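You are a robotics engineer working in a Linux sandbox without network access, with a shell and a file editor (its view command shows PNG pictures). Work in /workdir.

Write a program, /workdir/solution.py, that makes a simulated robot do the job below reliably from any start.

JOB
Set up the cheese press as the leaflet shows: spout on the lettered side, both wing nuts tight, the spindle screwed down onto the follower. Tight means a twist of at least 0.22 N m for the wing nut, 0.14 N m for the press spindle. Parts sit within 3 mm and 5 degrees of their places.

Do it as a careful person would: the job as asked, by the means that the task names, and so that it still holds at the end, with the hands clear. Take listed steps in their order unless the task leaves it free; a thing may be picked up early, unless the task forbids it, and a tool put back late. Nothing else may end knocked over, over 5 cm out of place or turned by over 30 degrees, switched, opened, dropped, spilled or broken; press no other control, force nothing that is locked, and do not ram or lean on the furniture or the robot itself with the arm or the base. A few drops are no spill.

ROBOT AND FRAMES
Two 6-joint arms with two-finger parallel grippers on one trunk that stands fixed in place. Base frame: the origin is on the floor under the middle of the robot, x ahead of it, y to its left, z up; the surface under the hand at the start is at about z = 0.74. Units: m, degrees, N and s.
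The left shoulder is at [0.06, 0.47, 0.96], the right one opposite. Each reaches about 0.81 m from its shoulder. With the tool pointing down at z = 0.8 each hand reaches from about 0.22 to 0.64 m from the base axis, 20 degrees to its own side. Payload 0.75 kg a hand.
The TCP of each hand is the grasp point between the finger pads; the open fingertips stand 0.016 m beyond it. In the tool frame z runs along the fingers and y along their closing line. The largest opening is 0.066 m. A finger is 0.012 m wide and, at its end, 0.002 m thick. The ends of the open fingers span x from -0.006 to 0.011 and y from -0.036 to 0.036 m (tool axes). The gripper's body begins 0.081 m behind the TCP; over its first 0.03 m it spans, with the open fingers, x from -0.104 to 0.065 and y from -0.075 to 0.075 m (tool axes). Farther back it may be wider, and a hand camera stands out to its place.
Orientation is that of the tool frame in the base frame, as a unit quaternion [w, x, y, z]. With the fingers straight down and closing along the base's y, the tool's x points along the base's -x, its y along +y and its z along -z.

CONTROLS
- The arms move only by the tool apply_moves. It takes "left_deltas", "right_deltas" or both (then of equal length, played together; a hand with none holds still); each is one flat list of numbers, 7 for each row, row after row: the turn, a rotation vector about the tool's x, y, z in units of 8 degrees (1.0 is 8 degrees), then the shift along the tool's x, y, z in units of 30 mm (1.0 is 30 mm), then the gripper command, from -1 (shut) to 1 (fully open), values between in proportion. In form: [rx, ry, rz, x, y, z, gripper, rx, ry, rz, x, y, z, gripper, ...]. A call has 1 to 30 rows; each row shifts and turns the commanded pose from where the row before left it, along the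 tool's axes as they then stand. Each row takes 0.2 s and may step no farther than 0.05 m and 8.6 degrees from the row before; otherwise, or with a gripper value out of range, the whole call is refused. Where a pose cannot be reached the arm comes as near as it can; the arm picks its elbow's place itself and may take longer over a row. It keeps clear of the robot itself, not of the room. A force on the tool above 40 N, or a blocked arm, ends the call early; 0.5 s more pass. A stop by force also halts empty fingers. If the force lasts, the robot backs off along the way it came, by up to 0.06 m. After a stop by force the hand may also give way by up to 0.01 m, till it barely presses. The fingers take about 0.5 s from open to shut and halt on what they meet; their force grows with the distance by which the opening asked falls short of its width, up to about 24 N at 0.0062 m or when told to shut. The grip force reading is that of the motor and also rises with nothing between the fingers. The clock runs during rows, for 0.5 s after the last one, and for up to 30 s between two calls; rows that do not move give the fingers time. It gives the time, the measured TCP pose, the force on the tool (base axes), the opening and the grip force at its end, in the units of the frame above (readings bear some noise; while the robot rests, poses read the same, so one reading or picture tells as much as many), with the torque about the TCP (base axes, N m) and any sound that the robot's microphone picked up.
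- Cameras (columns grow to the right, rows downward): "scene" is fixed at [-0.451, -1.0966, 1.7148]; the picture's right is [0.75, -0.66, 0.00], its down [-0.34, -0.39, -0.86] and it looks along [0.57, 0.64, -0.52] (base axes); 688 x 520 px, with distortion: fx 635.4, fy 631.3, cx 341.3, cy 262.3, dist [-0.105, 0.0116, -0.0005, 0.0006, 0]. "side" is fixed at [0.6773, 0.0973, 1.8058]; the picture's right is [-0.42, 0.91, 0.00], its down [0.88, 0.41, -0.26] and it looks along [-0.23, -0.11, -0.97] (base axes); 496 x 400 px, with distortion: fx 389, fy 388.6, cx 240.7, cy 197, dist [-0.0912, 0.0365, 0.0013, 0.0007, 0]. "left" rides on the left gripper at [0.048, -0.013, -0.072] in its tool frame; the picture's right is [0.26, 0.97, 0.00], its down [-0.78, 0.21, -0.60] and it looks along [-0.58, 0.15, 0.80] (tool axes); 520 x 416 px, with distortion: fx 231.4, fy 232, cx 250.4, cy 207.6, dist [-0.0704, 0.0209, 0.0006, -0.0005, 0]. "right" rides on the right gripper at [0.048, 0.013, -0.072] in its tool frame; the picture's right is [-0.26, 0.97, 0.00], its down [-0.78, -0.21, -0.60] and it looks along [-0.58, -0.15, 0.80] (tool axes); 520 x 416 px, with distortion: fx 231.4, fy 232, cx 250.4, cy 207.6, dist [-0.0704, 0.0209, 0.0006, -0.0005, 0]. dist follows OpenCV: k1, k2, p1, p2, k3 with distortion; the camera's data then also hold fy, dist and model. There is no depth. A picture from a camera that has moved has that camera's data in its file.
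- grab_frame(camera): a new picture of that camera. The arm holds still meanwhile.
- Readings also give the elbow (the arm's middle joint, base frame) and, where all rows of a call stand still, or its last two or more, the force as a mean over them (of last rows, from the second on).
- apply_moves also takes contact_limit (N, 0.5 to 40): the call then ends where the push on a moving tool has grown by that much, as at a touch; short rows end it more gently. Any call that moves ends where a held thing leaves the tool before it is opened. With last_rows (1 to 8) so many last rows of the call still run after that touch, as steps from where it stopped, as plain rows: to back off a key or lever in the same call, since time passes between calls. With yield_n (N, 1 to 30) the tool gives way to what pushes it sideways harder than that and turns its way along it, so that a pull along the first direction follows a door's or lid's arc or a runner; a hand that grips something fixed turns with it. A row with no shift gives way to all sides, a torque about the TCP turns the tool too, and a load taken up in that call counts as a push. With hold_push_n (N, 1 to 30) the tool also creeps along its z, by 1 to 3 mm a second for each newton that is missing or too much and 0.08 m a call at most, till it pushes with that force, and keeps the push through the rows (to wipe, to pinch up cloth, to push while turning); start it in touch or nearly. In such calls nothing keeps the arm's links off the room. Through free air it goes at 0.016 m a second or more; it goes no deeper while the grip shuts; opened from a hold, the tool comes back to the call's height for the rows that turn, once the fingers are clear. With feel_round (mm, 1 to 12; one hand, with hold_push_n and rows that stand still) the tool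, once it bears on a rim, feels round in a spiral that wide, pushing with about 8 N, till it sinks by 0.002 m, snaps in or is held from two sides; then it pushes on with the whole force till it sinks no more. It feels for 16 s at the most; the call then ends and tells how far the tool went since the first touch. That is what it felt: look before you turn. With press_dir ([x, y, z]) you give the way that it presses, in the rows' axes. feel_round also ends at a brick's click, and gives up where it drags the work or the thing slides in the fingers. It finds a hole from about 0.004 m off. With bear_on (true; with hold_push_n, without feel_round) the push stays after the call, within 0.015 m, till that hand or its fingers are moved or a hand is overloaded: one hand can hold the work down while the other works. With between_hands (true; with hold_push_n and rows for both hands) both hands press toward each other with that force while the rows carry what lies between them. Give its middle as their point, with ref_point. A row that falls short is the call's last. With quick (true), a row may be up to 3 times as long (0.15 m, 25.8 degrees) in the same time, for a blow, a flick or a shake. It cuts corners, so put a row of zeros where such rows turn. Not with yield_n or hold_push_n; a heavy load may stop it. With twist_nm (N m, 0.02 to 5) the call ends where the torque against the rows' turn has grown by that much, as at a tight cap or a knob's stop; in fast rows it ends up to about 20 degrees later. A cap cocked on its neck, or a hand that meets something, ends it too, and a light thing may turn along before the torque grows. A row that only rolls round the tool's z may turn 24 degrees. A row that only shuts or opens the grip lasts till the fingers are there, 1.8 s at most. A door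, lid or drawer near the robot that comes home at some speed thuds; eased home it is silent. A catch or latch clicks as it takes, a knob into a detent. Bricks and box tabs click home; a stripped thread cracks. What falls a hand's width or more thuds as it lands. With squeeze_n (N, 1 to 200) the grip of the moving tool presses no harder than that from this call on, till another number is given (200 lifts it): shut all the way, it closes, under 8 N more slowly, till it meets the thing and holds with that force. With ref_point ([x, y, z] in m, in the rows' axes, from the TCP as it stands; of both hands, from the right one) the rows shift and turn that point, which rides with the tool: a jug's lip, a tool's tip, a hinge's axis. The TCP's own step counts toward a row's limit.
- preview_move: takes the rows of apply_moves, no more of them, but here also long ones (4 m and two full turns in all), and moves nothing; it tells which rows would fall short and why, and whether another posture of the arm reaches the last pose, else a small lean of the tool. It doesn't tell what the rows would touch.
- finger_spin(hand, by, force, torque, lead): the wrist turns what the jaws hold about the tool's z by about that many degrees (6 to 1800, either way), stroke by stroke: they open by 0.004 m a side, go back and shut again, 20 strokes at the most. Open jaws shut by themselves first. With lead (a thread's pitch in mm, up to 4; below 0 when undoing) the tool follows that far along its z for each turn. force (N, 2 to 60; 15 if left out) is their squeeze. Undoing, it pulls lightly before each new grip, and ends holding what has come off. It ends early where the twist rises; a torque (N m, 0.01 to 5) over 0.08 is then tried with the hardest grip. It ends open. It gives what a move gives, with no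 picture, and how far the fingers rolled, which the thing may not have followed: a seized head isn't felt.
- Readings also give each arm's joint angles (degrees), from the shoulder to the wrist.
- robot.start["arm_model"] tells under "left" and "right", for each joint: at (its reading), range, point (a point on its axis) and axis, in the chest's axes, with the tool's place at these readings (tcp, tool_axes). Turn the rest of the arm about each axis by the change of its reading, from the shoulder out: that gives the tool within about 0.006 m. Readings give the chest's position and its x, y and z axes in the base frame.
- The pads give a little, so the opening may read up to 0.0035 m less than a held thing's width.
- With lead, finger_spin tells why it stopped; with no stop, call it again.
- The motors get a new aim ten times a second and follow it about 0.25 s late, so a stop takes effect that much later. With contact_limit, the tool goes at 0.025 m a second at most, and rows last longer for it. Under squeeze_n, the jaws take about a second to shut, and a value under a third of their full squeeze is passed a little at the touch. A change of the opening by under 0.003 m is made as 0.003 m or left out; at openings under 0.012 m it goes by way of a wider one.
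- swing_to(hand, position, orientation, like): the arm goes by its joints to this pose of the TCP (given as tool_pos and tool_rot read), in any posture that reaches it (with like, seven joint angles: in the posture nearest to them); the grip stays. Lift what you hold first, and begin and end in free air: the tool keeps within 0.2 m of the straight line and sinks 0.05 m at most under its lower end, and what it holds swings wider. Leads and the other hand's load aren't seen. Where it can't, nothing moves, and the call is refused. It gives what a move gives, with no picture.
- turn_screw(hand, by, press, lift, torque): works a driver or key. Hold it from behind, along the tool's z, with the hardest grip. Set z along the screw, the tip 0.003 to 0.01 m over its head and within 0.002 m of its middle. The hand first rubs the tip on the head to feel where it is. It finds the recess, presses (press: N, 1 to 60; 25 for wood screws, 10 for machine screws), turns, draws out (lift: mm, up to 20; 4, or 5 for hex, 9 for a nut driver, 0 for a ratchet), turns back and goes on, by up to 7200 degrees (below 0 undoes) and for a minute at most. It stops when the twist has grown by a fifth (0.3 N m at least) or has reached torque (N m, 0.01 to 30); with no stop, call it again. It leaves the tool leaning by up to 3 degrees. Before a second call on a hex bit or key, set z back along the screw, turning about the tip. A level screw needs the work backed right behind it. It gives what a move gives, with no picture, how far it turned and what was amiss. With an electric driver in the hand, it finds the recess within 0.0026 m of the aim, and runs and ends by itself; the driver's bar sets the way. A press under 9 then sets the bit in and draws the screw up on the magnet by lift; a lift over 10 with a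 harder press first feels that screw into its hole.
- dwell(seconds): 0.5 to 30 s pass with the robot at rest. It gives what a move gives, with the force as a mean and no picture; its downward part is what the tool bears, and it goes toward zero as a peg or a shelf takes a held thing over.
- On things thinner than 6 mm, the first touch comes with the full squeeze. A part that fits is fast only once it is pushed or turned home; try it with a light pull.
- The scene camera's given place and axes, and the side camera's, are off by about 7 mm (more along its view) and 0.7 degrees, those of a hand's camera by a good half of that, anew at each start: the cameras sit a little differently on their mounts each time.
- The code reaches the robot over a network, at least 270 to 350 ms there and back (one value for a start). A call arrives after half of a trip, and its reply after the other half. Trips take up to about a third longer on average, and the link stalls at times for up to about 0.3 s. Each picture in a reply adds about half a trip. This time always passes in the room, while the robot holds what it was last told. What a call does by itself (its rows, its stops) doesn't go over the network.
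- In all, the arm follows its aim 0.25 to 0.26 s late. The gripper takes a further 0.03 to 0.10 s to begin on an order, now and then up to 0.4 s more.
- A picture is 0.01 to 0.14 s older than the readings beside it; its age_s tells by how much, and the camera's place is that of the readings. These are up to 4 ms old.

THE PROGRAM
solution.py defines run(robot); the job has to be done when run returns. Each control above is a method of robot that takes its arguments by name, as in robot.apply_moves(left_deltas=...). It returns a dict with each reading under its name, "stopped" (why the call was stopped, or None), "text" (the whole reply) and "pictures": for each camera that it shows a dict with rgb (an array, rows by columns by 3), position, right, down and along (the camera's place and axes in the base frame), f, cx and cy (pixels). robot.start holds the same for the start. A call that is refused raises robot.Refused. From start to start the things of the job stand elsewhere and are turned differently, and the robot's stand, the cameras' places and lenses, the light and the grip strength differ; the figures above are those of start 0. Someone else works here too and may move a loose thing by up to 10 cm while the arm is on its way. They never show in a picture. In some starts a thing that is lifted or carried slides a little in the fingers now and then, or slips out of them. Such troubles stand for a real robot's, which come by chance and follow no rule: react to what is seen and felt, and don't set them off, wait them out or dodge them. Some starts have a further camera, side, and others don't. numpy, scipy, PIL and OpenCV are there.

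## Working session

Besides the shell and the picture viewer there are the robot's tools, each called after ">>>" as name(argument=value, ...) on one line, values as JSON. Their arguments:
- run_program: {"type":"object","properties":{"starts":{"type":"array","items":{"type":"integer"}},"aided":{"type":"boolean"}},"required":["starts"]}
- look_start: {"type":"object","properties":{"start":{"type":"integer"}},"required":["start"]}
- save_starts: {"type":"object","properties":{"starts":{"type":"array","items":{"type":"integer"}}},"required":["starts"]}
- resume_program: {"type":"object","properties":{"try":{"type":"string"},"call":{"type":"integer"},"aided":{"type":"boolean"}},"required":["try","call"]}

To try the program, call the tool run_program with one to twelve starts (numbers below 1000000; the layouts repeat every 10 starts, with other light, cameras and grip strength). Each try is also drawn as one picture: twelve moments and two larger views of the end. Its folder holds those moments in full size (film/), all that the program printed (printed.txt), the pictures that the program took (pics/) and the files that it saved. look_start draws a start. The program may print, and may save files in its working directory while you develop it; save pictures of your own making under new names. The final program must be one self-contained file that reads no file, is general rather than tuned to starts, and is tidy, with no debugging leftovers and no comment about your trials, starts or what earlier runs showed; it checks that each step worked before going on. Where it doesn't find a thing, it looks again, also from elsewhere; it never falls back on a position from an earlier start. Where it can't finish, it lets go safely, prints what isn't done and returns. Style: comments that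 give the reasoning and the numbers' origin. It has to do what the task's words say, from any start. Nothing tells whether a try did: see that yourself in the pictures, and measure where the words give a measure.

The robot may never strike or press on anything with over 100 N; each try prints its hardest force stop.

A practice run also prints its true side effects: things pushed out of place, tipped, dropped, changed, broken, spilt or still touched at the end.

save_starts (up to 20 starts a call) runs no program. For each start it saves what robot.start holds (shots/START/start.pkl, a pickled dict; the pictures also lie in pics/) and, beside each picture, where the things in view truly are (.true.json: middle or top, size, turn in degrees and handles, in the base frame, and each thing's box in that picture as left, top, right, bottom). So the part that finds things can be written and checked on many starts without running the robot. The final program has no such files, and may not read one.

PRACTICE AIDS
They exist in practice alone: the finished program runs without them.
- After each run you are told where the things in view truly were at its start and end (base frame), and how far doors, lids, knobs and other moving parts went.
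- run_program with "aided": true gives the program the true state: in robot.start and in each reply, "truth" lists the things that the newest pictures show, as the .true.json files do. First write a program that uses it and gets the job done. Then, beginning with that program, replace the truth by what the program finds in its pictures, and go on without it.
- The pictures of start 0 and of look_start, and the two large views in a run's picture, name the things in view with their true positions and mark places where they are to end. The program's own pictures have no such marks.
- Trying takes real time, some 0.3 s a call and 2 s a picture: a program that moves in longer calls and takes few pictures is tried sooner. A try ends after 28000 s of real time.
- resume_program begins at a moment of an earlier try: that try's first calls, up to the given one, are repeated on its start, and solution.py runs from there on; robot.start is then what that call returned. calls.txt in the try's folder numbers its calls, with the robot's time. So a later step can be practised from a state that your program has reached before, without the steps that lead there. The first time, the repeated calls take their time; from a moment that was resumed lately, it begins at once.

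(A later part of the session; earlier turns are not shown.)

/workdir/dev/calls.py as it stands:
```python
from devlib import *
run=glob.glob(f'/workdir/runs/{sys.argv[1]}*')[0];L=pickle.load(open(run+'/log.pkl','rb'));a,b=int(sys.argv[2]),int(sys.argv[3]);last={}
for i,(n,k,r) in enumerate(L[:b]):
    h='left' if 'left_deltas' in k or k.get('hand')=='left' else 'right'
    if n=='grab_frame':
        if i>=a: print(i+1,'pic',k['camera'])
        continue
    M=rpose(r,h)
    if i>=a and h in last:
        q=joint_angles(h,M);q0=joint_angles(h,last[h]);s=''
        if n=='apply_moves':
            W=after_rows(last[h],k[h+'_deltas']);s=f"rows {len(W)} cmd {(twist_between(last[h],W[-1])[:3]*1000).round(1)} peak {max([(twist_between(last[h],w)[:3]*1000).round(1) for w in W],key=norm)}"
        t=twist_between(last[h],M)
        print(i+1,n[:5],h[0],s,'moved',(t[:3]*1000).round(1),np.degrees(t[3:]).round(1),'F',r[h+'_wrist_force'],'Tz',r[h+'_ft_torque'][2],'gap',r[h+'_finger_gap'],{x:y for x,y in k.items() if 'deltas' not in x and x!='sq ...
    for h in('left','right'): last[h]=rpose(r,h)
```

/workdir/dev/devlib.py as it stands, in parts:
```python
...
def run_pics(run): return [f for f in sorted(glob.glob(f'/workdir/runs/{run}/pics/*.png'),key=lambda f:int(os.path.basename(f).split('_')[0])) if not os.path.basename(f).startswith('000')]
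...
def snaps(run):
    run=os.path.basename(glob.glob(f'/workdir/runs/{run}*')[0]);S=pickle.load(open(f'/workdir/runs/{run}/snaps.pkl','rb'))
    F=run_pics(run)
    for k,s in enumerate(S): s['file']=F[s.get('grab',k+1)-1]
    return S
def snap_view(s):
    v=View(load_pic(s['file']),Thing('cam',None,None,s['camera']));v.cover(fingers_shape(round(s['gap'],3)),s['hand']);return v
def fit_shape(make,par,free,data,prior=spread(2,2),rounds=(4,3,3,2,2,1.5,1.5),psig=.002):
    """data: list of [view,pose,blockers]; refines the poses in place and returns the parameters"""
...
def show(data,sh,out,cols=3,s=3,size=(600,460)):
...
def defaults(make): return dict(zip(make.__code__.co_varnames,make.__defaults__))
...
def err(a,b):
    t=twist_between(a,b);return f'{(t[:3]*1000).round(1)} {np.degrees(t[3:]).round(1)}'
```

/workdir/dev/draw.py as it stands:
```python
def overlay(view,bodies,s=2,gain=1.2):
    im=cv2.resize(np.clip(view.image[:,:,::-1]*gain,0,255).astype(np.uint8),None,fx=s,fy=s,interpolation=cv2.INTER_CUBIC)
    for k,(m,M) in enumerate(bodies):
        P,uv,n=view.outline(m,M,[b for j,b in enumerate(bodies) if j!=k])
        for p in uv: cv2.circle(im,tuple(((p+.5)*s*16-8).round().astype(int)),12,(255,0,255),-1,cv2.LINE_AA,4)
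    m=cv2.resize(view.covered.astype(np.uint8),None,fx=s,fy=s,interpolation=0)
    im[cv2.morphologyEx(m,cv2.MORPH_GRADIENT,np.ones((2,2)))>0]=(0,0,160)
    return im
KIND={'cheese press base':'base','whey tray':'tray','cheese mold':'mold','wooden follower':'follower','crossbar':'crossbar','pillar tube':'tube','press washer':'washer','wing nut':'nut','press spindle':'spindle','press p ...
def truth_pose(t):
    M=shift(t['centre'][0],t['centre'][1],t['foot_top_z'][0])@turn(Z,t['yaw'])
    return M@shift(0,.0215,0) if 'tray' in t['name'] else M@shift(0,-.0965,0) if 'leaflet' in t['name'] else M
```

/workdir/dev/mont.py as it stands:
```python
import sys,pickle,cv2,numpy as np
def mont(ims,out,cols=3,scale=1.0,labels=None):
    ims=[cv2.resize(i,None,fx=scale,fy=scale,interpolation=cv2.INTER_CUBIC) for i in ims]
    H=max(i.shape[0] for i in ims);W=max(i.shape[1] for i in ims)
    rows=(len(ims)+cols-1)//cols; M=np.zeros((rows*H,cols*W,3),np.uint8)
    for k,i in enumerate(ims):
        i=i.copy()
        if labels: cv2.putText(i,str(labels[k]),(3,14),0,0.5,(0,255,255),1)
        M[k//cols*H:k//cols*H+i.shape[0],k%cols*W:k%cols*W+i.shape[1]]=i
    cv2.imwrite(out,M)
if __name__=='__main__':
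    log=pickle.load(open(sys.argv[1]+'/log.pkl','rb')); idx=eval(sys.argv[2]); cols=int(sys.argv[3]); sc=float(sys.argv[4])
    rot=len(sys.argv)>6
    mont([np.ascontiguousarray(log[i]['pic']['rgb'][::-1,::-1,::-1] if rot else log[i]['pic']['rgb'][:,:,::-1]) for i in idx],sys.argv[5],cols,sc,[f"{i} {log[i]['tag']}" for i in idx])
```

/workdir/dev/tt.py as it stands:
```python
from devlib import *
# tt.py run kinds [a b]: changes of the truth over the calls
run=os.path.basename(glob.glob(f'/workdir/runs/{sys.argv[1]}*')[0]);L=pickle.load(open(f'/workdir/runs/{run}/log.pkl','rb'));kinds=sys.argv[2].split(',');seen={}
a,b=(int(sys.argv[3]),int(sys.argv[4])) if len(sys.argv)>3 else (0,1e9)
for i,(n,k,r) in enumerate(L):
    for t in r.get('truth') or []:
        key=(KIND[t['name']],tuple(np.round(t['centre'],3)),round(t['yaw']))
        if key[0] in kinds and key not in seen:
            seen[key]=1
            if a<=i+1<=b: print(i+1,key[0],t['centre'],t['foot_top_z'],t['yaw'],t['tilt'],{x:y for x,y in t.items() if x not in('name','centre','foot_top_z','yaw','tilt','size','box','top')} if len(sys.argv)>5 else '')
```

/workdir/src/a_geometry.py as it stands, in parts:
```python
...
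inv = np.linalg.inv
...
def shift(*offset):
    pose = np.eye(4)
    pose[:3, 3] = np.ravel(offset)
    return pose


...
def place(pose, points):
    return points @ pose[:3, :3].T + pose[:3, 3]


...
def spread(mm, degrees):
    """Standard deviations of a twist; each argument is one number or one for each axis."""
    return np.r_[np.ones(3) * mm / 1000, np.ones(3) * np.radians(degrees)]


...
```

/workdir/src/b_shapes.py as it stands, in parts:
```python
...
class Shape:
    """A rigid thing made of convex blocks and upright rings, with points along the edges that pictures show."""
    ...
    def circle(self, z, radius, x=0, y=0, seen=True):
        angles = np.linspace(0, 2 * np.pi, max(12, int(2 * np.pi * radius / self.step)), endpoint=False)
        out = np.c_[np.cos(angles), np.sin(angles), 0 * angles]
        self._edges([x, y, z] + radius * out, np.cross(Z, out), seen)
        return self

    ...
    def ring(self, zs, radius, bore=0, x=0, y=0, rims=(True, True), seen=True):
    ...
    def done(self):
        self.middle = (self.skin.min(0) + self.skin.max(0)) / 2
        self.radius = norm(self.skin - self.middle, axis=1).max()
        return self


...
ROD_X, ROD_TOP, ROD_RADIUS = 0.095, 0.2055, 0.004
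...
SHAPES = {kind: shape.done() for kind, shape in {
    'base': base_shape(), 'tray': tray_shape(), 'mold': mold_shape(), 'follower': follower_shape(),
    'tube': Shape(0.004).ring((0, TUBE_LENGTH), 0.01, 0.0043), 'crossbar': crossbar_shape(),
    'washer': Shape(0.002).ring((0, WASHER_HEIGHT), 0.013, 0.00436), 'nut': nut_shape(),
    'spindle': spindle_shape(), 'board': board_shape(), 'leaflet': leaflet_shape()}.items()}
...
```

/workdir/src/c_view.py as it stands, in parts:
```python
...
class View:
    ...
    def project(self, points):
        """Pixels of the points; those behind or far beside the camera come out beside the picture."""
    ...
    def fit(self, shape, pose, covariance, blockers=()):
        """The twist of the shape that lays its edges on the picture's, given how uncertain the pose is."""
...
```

View /workdir/v/o.png

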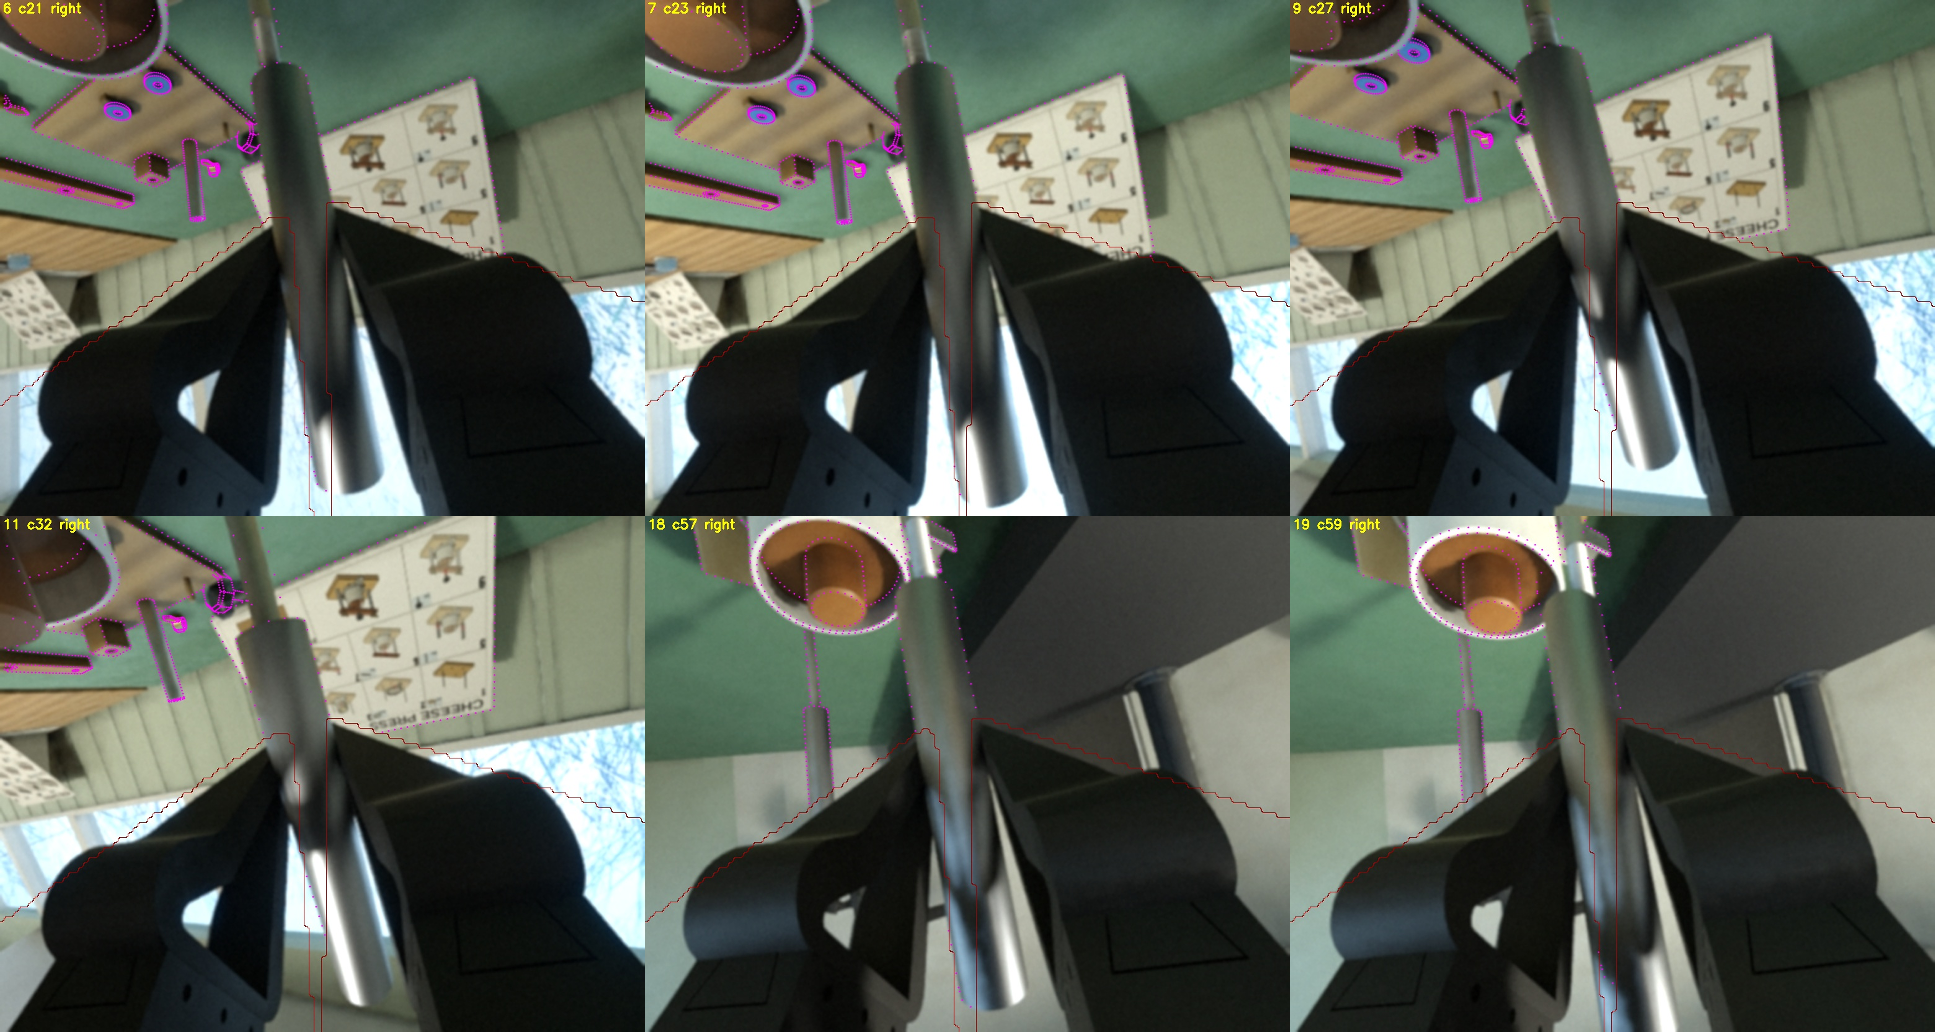

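```bash
cd /workdir/dev; python3 - <<'E'
from devlib import *
S=snaps('014');ims=[]
for k in (4,5,6,7,8,9,10,11,12,16,17,18):
    s=S[k-1];v=snap_view(s);B=[m for n,m,_ in s['things'] if n=='base'][0]
    p=place(B,np.array([(-1 if k<13 else 1)*.095,0,.198]));uv=v.project(p[None])[0]
    im=cv2.getRectSubPix(cv2.imread(s['file']),(70,120),(float(uv[0]),float(max(uv[1],60))))[::-1,::-1]
    ims.append(cv2.resize(np.clip(im*1.4,0,255).astype(np.uint8),None,fx=4,fy=4,interpolation=cv2.INTER_CUBIC))
mont(ims,'/workdir/v/z.png',6)
E
python3 calls.py 014 20 39 | cut -c1-200; python3 tt.py 014 tube 20 40 x; ls ../runs/014_start20/film
```

```text
21 pic right
22 apply r rows 2 cmd [0. 0. 0.] peak [0. 0. 0.] moved [ 0.5 -3.  -9.1] [ 0.3 -1.1 -0.6] F [1.1, 3.2, 1.5] Tz -0.02 gap 0.0164 {'hold_push_n': 5, 'feel_round': 3, 'press_dir': [0.7117099460950962, 0.0
23 pic right
24 apply r rows 8 cmd [  0.1   1.3 -26.2] peak [  0.1   1.3 -26.2] moved [ 4.3  0.8 -6.5] [-0.5  0.2  0.7] F [-0.9, -2.0, 11.1] Tz -0.12 gap 0.0164  
25 pic right
26 apply r rows 8 cmd [ -2.1   0.6 -12. ] peak [ -2.1   0.6 -12. ] moved [ 3.7 -1.2 -4.1] [-1.6 -7.5 -0.3] F [0.1, 0.0, 18.5] Tz -0.09 gap 0.0161  
27 pic right
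28 apply r rows 8 cmd [-4.5 -2.  -9.3] peak [-4.5 -2.  -9.3] moved [ -4.9  -2.5 -14.4] [ -1.4 -10.3  -2.9] F [1.0, -0.1, 12.9] Tz -0.15 gap 0.0159  
29 apply r rows 8 cmd [ -3.5   2.4 -14.9] peak [ -3.5   2.4 -14.9] moved [ -1.    0.9 -12.1] [-0.6  0.7  0.7] F [0.7, -1.6, 15.3] Tz -0.06 gap 0.0159  
30 pic right
31 apply r rows 8 cmd [ 3.1  3.  -8.3] peak [ 3.1  3.  -8.3] moved [ -0.4   0.6 -11.6] [-1.2 -2.2  0.7] F [-3.7, -9.2, 14.7] Tz 0.02 gap 0.0159  
32 pic right
33 apply r rows 1 cmd [ 8.4 -4.8 21.3] peak [ 8.4 -4.8 21.3] moved [-0.2 -0.4  0. ] [-0.3  0.  -0. ] F [-1.4, -4.8, 0.0] Tz 0.15 gap 0.0159  
34 apply r rows 1 cmd [ 0. -0.  0.] peak [ 0. -0.  0.] moved [-0.2 -0.1 -0.3] [0.1 0.1 0.1] F [-1.7, -6.4, 0.4] Tz -0.03 gap 0.0398  
35 apply r rows 4 cmd [-0.9 -0.2  2. ] peak [ 0.3 -0.  10.8] moved [-0.1  0.6  1.5] [ 0.1 -0.  -0.1] F [-0.7, -4.1, -0.9] Tz 0.14 gap 0.0398  
36 apply r rows 7 cmd [-35.3  10.3  16.9] peak [-36.2  11.   25.3] moved [-37.5  10.2  15. ] [-0.3  0.1  0.3] F [-0.7, -0.1, -1.2] Tz 0.04 gap 0.0398  
37 apply r rows 1 cmd [-0. -0.  0.] peak [-0. -0.  0.] moved [0.  0.  0.2] [0. 0. 0.] F [0.2, -1.1, -0.7] Tz 0.03 gap 0.0658  
38 pic right
39 apply r rows 30 cmd [ 268.6 -308.2   77.8] peak [ 231.  -333.8  184.4] moved [ 268.6 -310.2   79.1] [  8.4  11.5 -40.5] F [1.0, 1.0, 1.6] Tz -0.1 gap 0.0658  
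20 tube [0.36, -0.035, 1.009] [0.947, 1.072] -101.0 1 {}
22 tube [0.359, -0.037, 1.003] [0.94, 1.065] -104.0 1 {}
24 tube [0.364, -0.036, 0.997] [0.934, 1.06] -105.0 5 {}
26 tube [0.368, -0.037, 0.996] [0.932, 1.059] -104.0 9 {}
28 tube [0.362, -0.038, 0.983] [0.92, 1.046] -107.0 4 {}
29 tube [0.361, -0.037, 0.982] [0.919, 1.045] -108.0 3 {}
31 tube [0.36, -0.036, 0.973] [0.91, 1.036] -108.0 2 {}
00_0s.png
01_47s.png
02_107s.png
03_167s.png
04_240s.png
05_307s.png
06_422s.png
07_522s.png
08_726s.png
09_1003s.png
10_1113s.png
11_1240s.png
```

View /workdir/v/z.png

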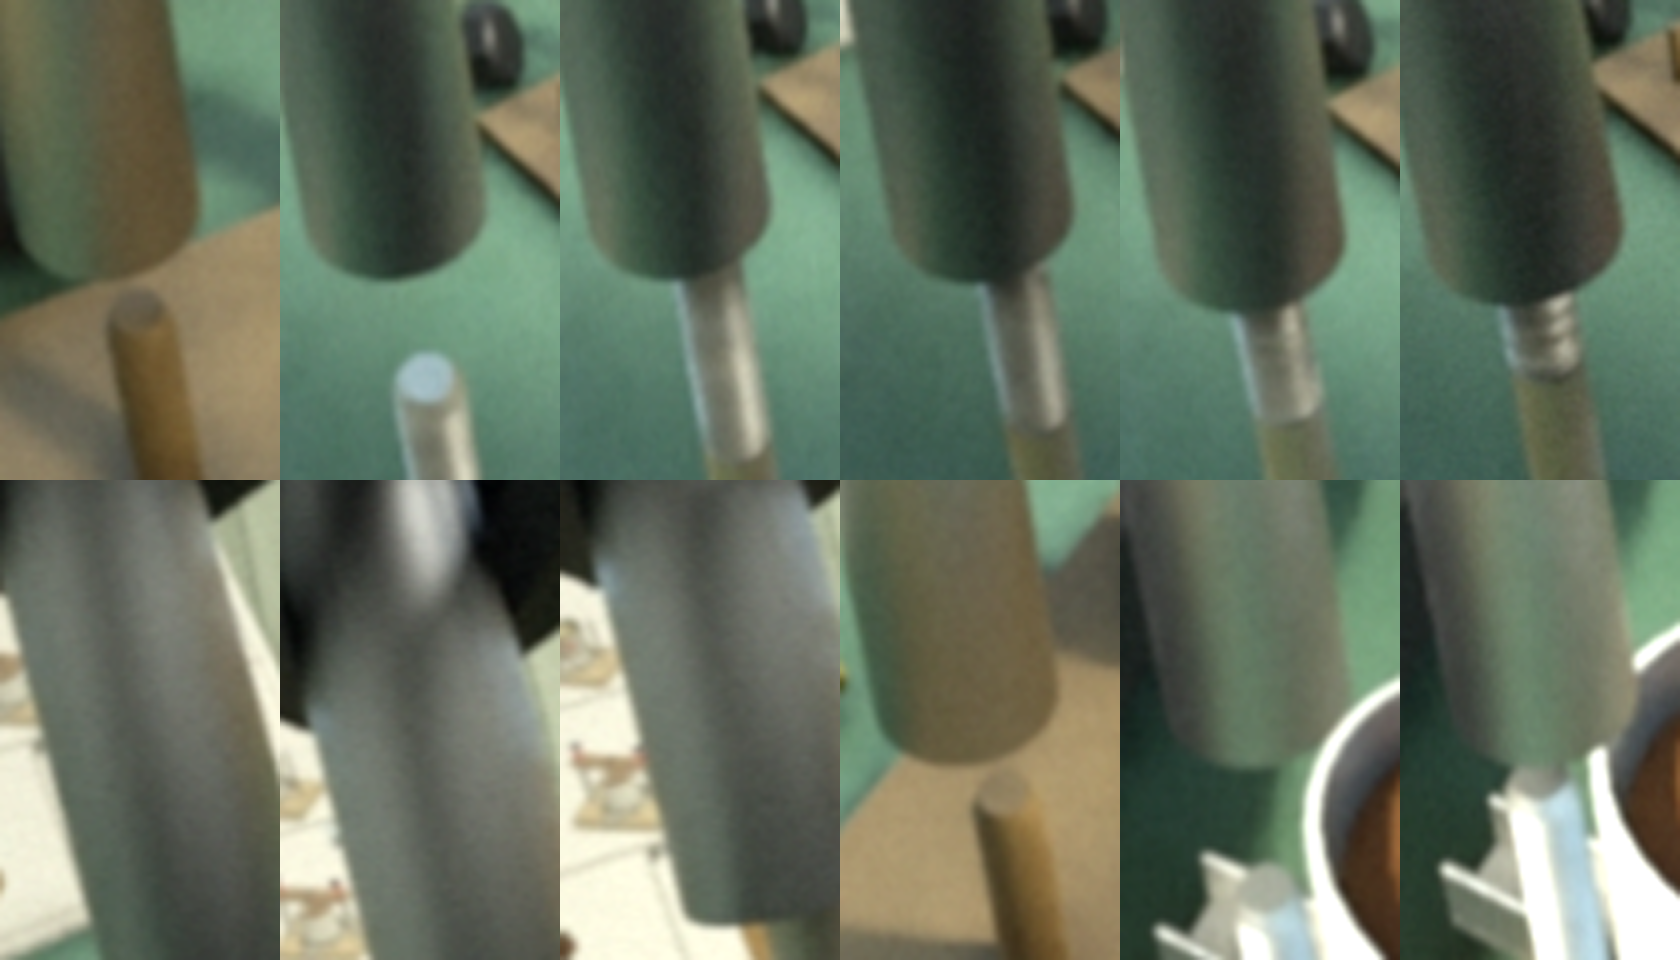

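```bash
cd /workdir
grep -hE "down|above" runs/013_start2[017]/dev.txt | cut -c1-90 | head -40; cd dev; cat > f4.py <<'E'
from devlib import *
def tip(r=.004,top=.003,cone=.002):
    return Shape(.002).ring((-.024,-cone),r,rims=(False,False)).ring((-cone,0),top,rims=(False,False),seen=False).circle(0,top)
S=snaps('014');data=[]
for k in (4,5,16,17):
    s=S[k-1];v=snap_view(s);B=[m for n,m,_ in s['things'] if n=='base'][0]
    data.append([v,B@shift((-1 if k<13 else 1)*.095,0,ROD_TOP),[(SHAPES[n],m) for n,m,_ in s['things'] if n!='base']])
P0=[d[1] for d in data]
par=fit_shape(tip,defaults(tip),['r','top'],data,spread(1,.1))
for p,d in zip(P0,data): print(err(p,d[1]))
show(data,tip(**par).done(),'/workdir/v/z.png',4,8,(400,500))
E
python3 f4.py
```

```text
[253] above [ 0.2  0.4 18.2] [ 0.2 -0.1 -0.1]
[254]   down [-0.1  0.2 11.6] [ 0.2  0.  -0.1] [-2.7  2.   0.8]
[255]   down [-0.1 -0.3  4.3] [ 0.2  0.  -0.1] [-1.5  1.2  0.2]
[260]   down [ 0.9 -0.7 -0.1] [ 0.1 -0.2 -0.1] [-2.   1.9  5.4]
[285] above [ 0.1 -0.2 24.4] [-0.1 -0.  -0. ]
[286]   down [ 1.6 -1.4 20. ] [-0.2 -0.2  0.1] [ 0.5 -0.3 -1.4]
[287]   down [-1.9  2.2 10.1] [ 0.4  0.4 -0.1] [-1.2 -0.7 -3.8]
[288]   down [ 1.4 -0.8  3.6] [-0.1 -0.1  0.1] [ 0.2  0.8 -2.2]
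[293]   down [ 2.1 -1.7  1.2] [-0.4 -0.3  0.1] [-3.2  2.5  1.4]
[294]   down [ 1.4 -1.3  0.8] [-0.2 -0.4 -0.1] [-1.1  1.5  1.2]
[295]   down [ 0.7 -0.8  0.8] [-0.1 -0.2 -0.1] [-1.2  2.   2.4]
[299]   down [ 2.5 -1.4  1.4] [-0.3 -0.5  0. ] [0.1 0.6 0.5]
[300]   down [ 2.4 -1.3  1.3] [-0.3 -0.4  0.3] [ 1.8 -1.6  3.5]
[301]   down [ 1.4 -1.   0.8] [-0.3 -0.3 -0. ] [-2.5  1.5  4.4]
[305]   down [ 2.1 -0.4  0.5] [-0.2 -0.5  0.2] [ 1.  -0.4  4. ]
[309]   down [0.2 0.2 1.2] [-0.1  0.2  0.1] [-5.7  6.6 -2.2]
[310]   down [ 1.9 -0.6  0.8] [-0.3 -0.4  0.1] [ 3.6 -2.8  9.8]
[314]   down [0.8 0.  0.7] [-0.  -0.1  0.2] [ 1.4 -1.1  4.6]
[346] above [-0.3 -0.3 32. ] [-0.   0.1  0.3]
[347]   down [-0.4 -0.5 27.4] [-0.2 -0.   0. ] [ 0.9 -0.9  1.9]
[348]   down [-0.7  0.4 19.7] [ 0.1  0.1 -0.1] [ 1.6 -1.5  2.7]
[349]   down [-0.7  1.1 10. ] [ 0.5  0.4 -0.1] [-2.2  0.8  1. ]
[350]   down [ 0.4 -0.1  2.6] [-0.1 -0.2  0.3] [ 3.6 -0.9  1.1]
[353]   down [ 1.8 -0.3  2.7] [-0.1 -0.4 -0.5] [-10.    6.9  -1.3]
[354]   down [ 1.5 -1.5  2.3] [-0.3 -0.1  0.2] [ 3.2 -1.2  5.2]
[358]   down [ 1.5 -1.4  2.2] [-0.6 -0.   0.3] [ 5.5 -3.3  6.9]
[359]   down [ 1.7 -1.7  2.1] [-0.6 -0.2  0.4] [ 3.8 -1.4  7.6]
[363]   down [ 1.7 -1.3  2.3] [-0.5 -0.4  0. ] [-3.2  2.7  1.6]
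[364]   down [ 1.8 -1.3  2.1] [-0.5 -0.2  0.2] [-4.8  2.3  4.4]
[365]   down [ 0.9 -0.6  1.8] [-0.6 -0.1 -0.1] [-4.5  3.5  4.6]
[366]   down [ 1.  -0.7  1.7] [-0.4 -0.1 -0.1] [ 2.2 -0.6 11.2]
[370]   down [ 0.9 -1.1  2.2] [-0.5 -0.2  0.2] [ 2.7 -1.2  4.4]
[371]   down [ 0.8 -1.1  2.1] [-0.5 -0.1  0.1] [-9.   6.4  2.5]
[372]   down [ 1.  -1.3  2.1] [-0.5 -0.1  0.1] [-0.1  0.9  8.8]
[376]   down [ 1.2 -1.7  2.3] [-0.6 -0.5 -0. ] [-0.1  0.2  3.4]
[377]   down [ 1.4 -1.9  1.8] [-0.5 -0.3  0.3] [-8.6  5.7  2.7]
[378]   down [ 1.4 -1.9  1.8] [-0.5 -0.2 -0. ] [ 7.3 -5.9 10. ]
[263] above [-0.2 -0.4 21. ] [-0.1 -0.   0.2]
[264]   down [ 1.1 -1.1 20.1] [-0.5 -0.5  0.1] [ 0.5 -0.8  1.1]
[265]   down [-1.4  1.1 10.4] [ 0.3  0.3 -0.2] [-5.2  6.6  0.5]
{'r': 0.00394, 'top': 0.0024} sd [0.0002 0.0003] Q [0.62 0.23 0.32 0.38]
[-0.2  0.1 -0.1] [ 0. -0. -0.]
[ 0.2  0.2 -0. ] [ 0. -0. -0.]
[ 0.7 -0.1 -0.3] [ 0. -0. -0.]
[0.3 0.2 0. ] [-0.  0. -0.]
```

```bash
cd /workdir; ls -la v/z.png solution.py; ls runs | tail -3
```

```text
-rw-r--r-- 1 agent agent  92736 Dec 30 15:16 solution.py
-rw-r--r-- 1 agent agent 518443 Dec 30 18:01 v/z.png
013_start28
013_start29
014_start20
```

View /workdir/v/z.png

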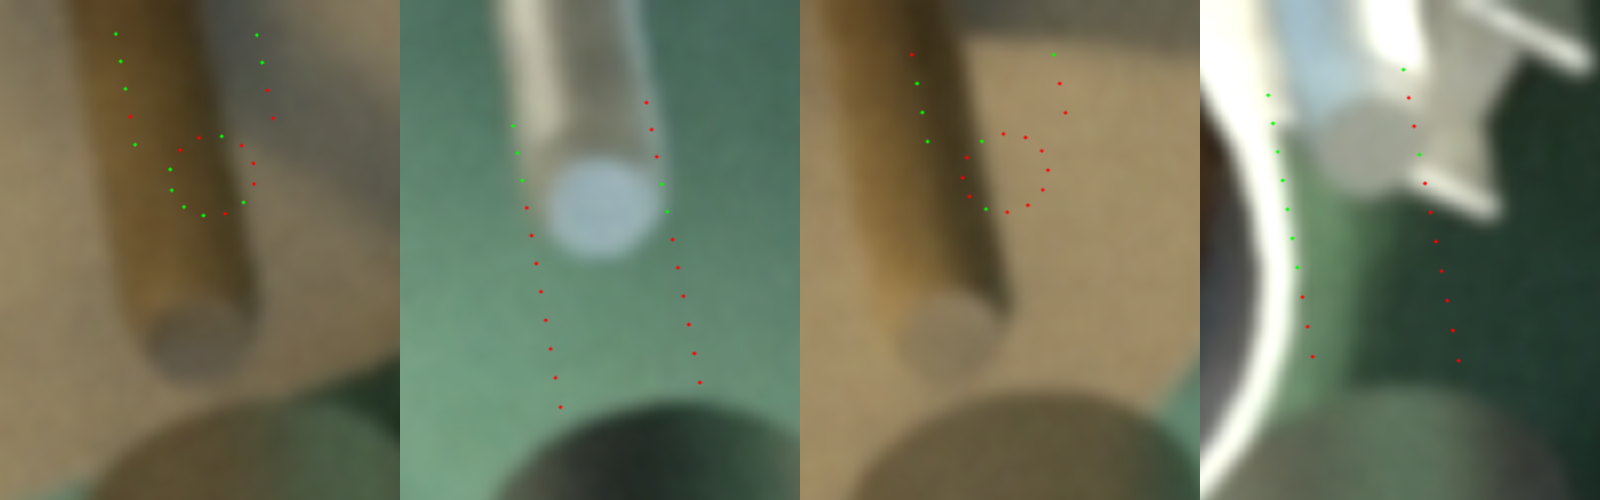

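```bash
cd /workdir; ls runs/014_start20/pics | head -6; ls runs/013_start20/pics | head -12 | tr '\n' ' '; cd dev; python3 - <<'E'
s=open('devlib.py').read()
s=s.replace("    F=run_pics(run)\n","    F=run_pics(run);F=F[len(F)-sum(n=='grab_frame' for n,_,_ in pickle.load(open(f'/workdir/runs/{run}/log.pkl','rb'))):]\n")
open('devlib.py','w').write(s)
E
cat > f4.py <<'E'
from devlib import *
def tip(r=.004,top=.003,cone=.002):
    return Shape(.002).ring((-.024,-cone),r,rims=(False,False)).ring((-cone,0),top,rims=(False,False),seen=False).circle(0,top)
S=snaps('014');data=[]
for k in (4,5,16,17):
    s=S[k-1];v=snap_view(s);B=[m for n,m,_ in s['things'] if n=='base'][0]
    data.append([v,B@shift((-1 if k<13 else 1)*.095,0,ROD_TOP),[(SHAPES[n],m) for n,m,_ in s['things'] if n!='base']])
P0=[d[1] for d in data]
par=fit_shape(tip,defaults(tip),['r','top'],data,spread(1,.1))
for p,d in zip(P0,data): print(err(p,d[1]))
show(data,tip(**par).done(),'/workdir/v/z.png',4,8,(400,500))
def peg(r=.0035,h=.045,x=-.08,y=.055): return Shape(.002).ring((.012,h),r,x=x,y=y,rims=(False,True))
for k,x in ((3,-.08),(15,-.01)):
    s=S[k-1];v=snap_view(s);B=[m for n,m,_ in s['things'] if n=='board'][0]
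    for h in np.arange(.03,.06,.003):
        print(round(h,3),round(v.fit(peg(h=h,x=x).done(),B,np.diag(spread(.5,.1)**2)).quality,2),end='; ')
    print([ (place(inv(B),m[:3,3])).round(4) for n,m,_ in s['things'] if n=='tube'])
E
python3 f4.py
```

```text
603_right.json
603_right.png
607_right.json
607_right.png
610_right.json
610_right.png
000_left.json 000_left.png 000_right.json 000_right.png 000_scene.json 000_scene.png 000_side.json 000_side.png 004_right.json 004_right.png 006_right.json 006_right.png {'r': 0.00386, 'top': 0.00321} sd [0.0001 0.0002] Q [0.78 0.86 0.32 0.83]
[ 0.1 -1.1  0.7] [-0.  0.  0.]
[ 0.3 -1.1 -0. ] [ 0. -0. -0.]
[ 0.1 -0.4 -0.1] [-0. -0. -0.]
[ 0.  -0.2 -0.1] [-0. -0. -0.]
0.03 0.52; 0.033 0.52; 0.036 0.88; 0.039 0.8; 0.042 0.51; 0.045 0.61; 0.048 0.53; 0.051 0.47; 0.054 0.41; 0.057 0.45; [array([-0.0812,  0.0565,  0.0485]), array([-0.0102,  0.0552,  0.0105])]
0.03 0.74; 0.033 0.62; 0.036 0.7; 0.039 0.8; 0.042 0.52; 0.045 0.61; 0.048 0.44; 0.051 0.49; 0.054 0.41; 0.057 0.44; [array([-0.2638, -0.1707,  0.1708]), array([-0.0109,  0.0573,  0.0487])]
```

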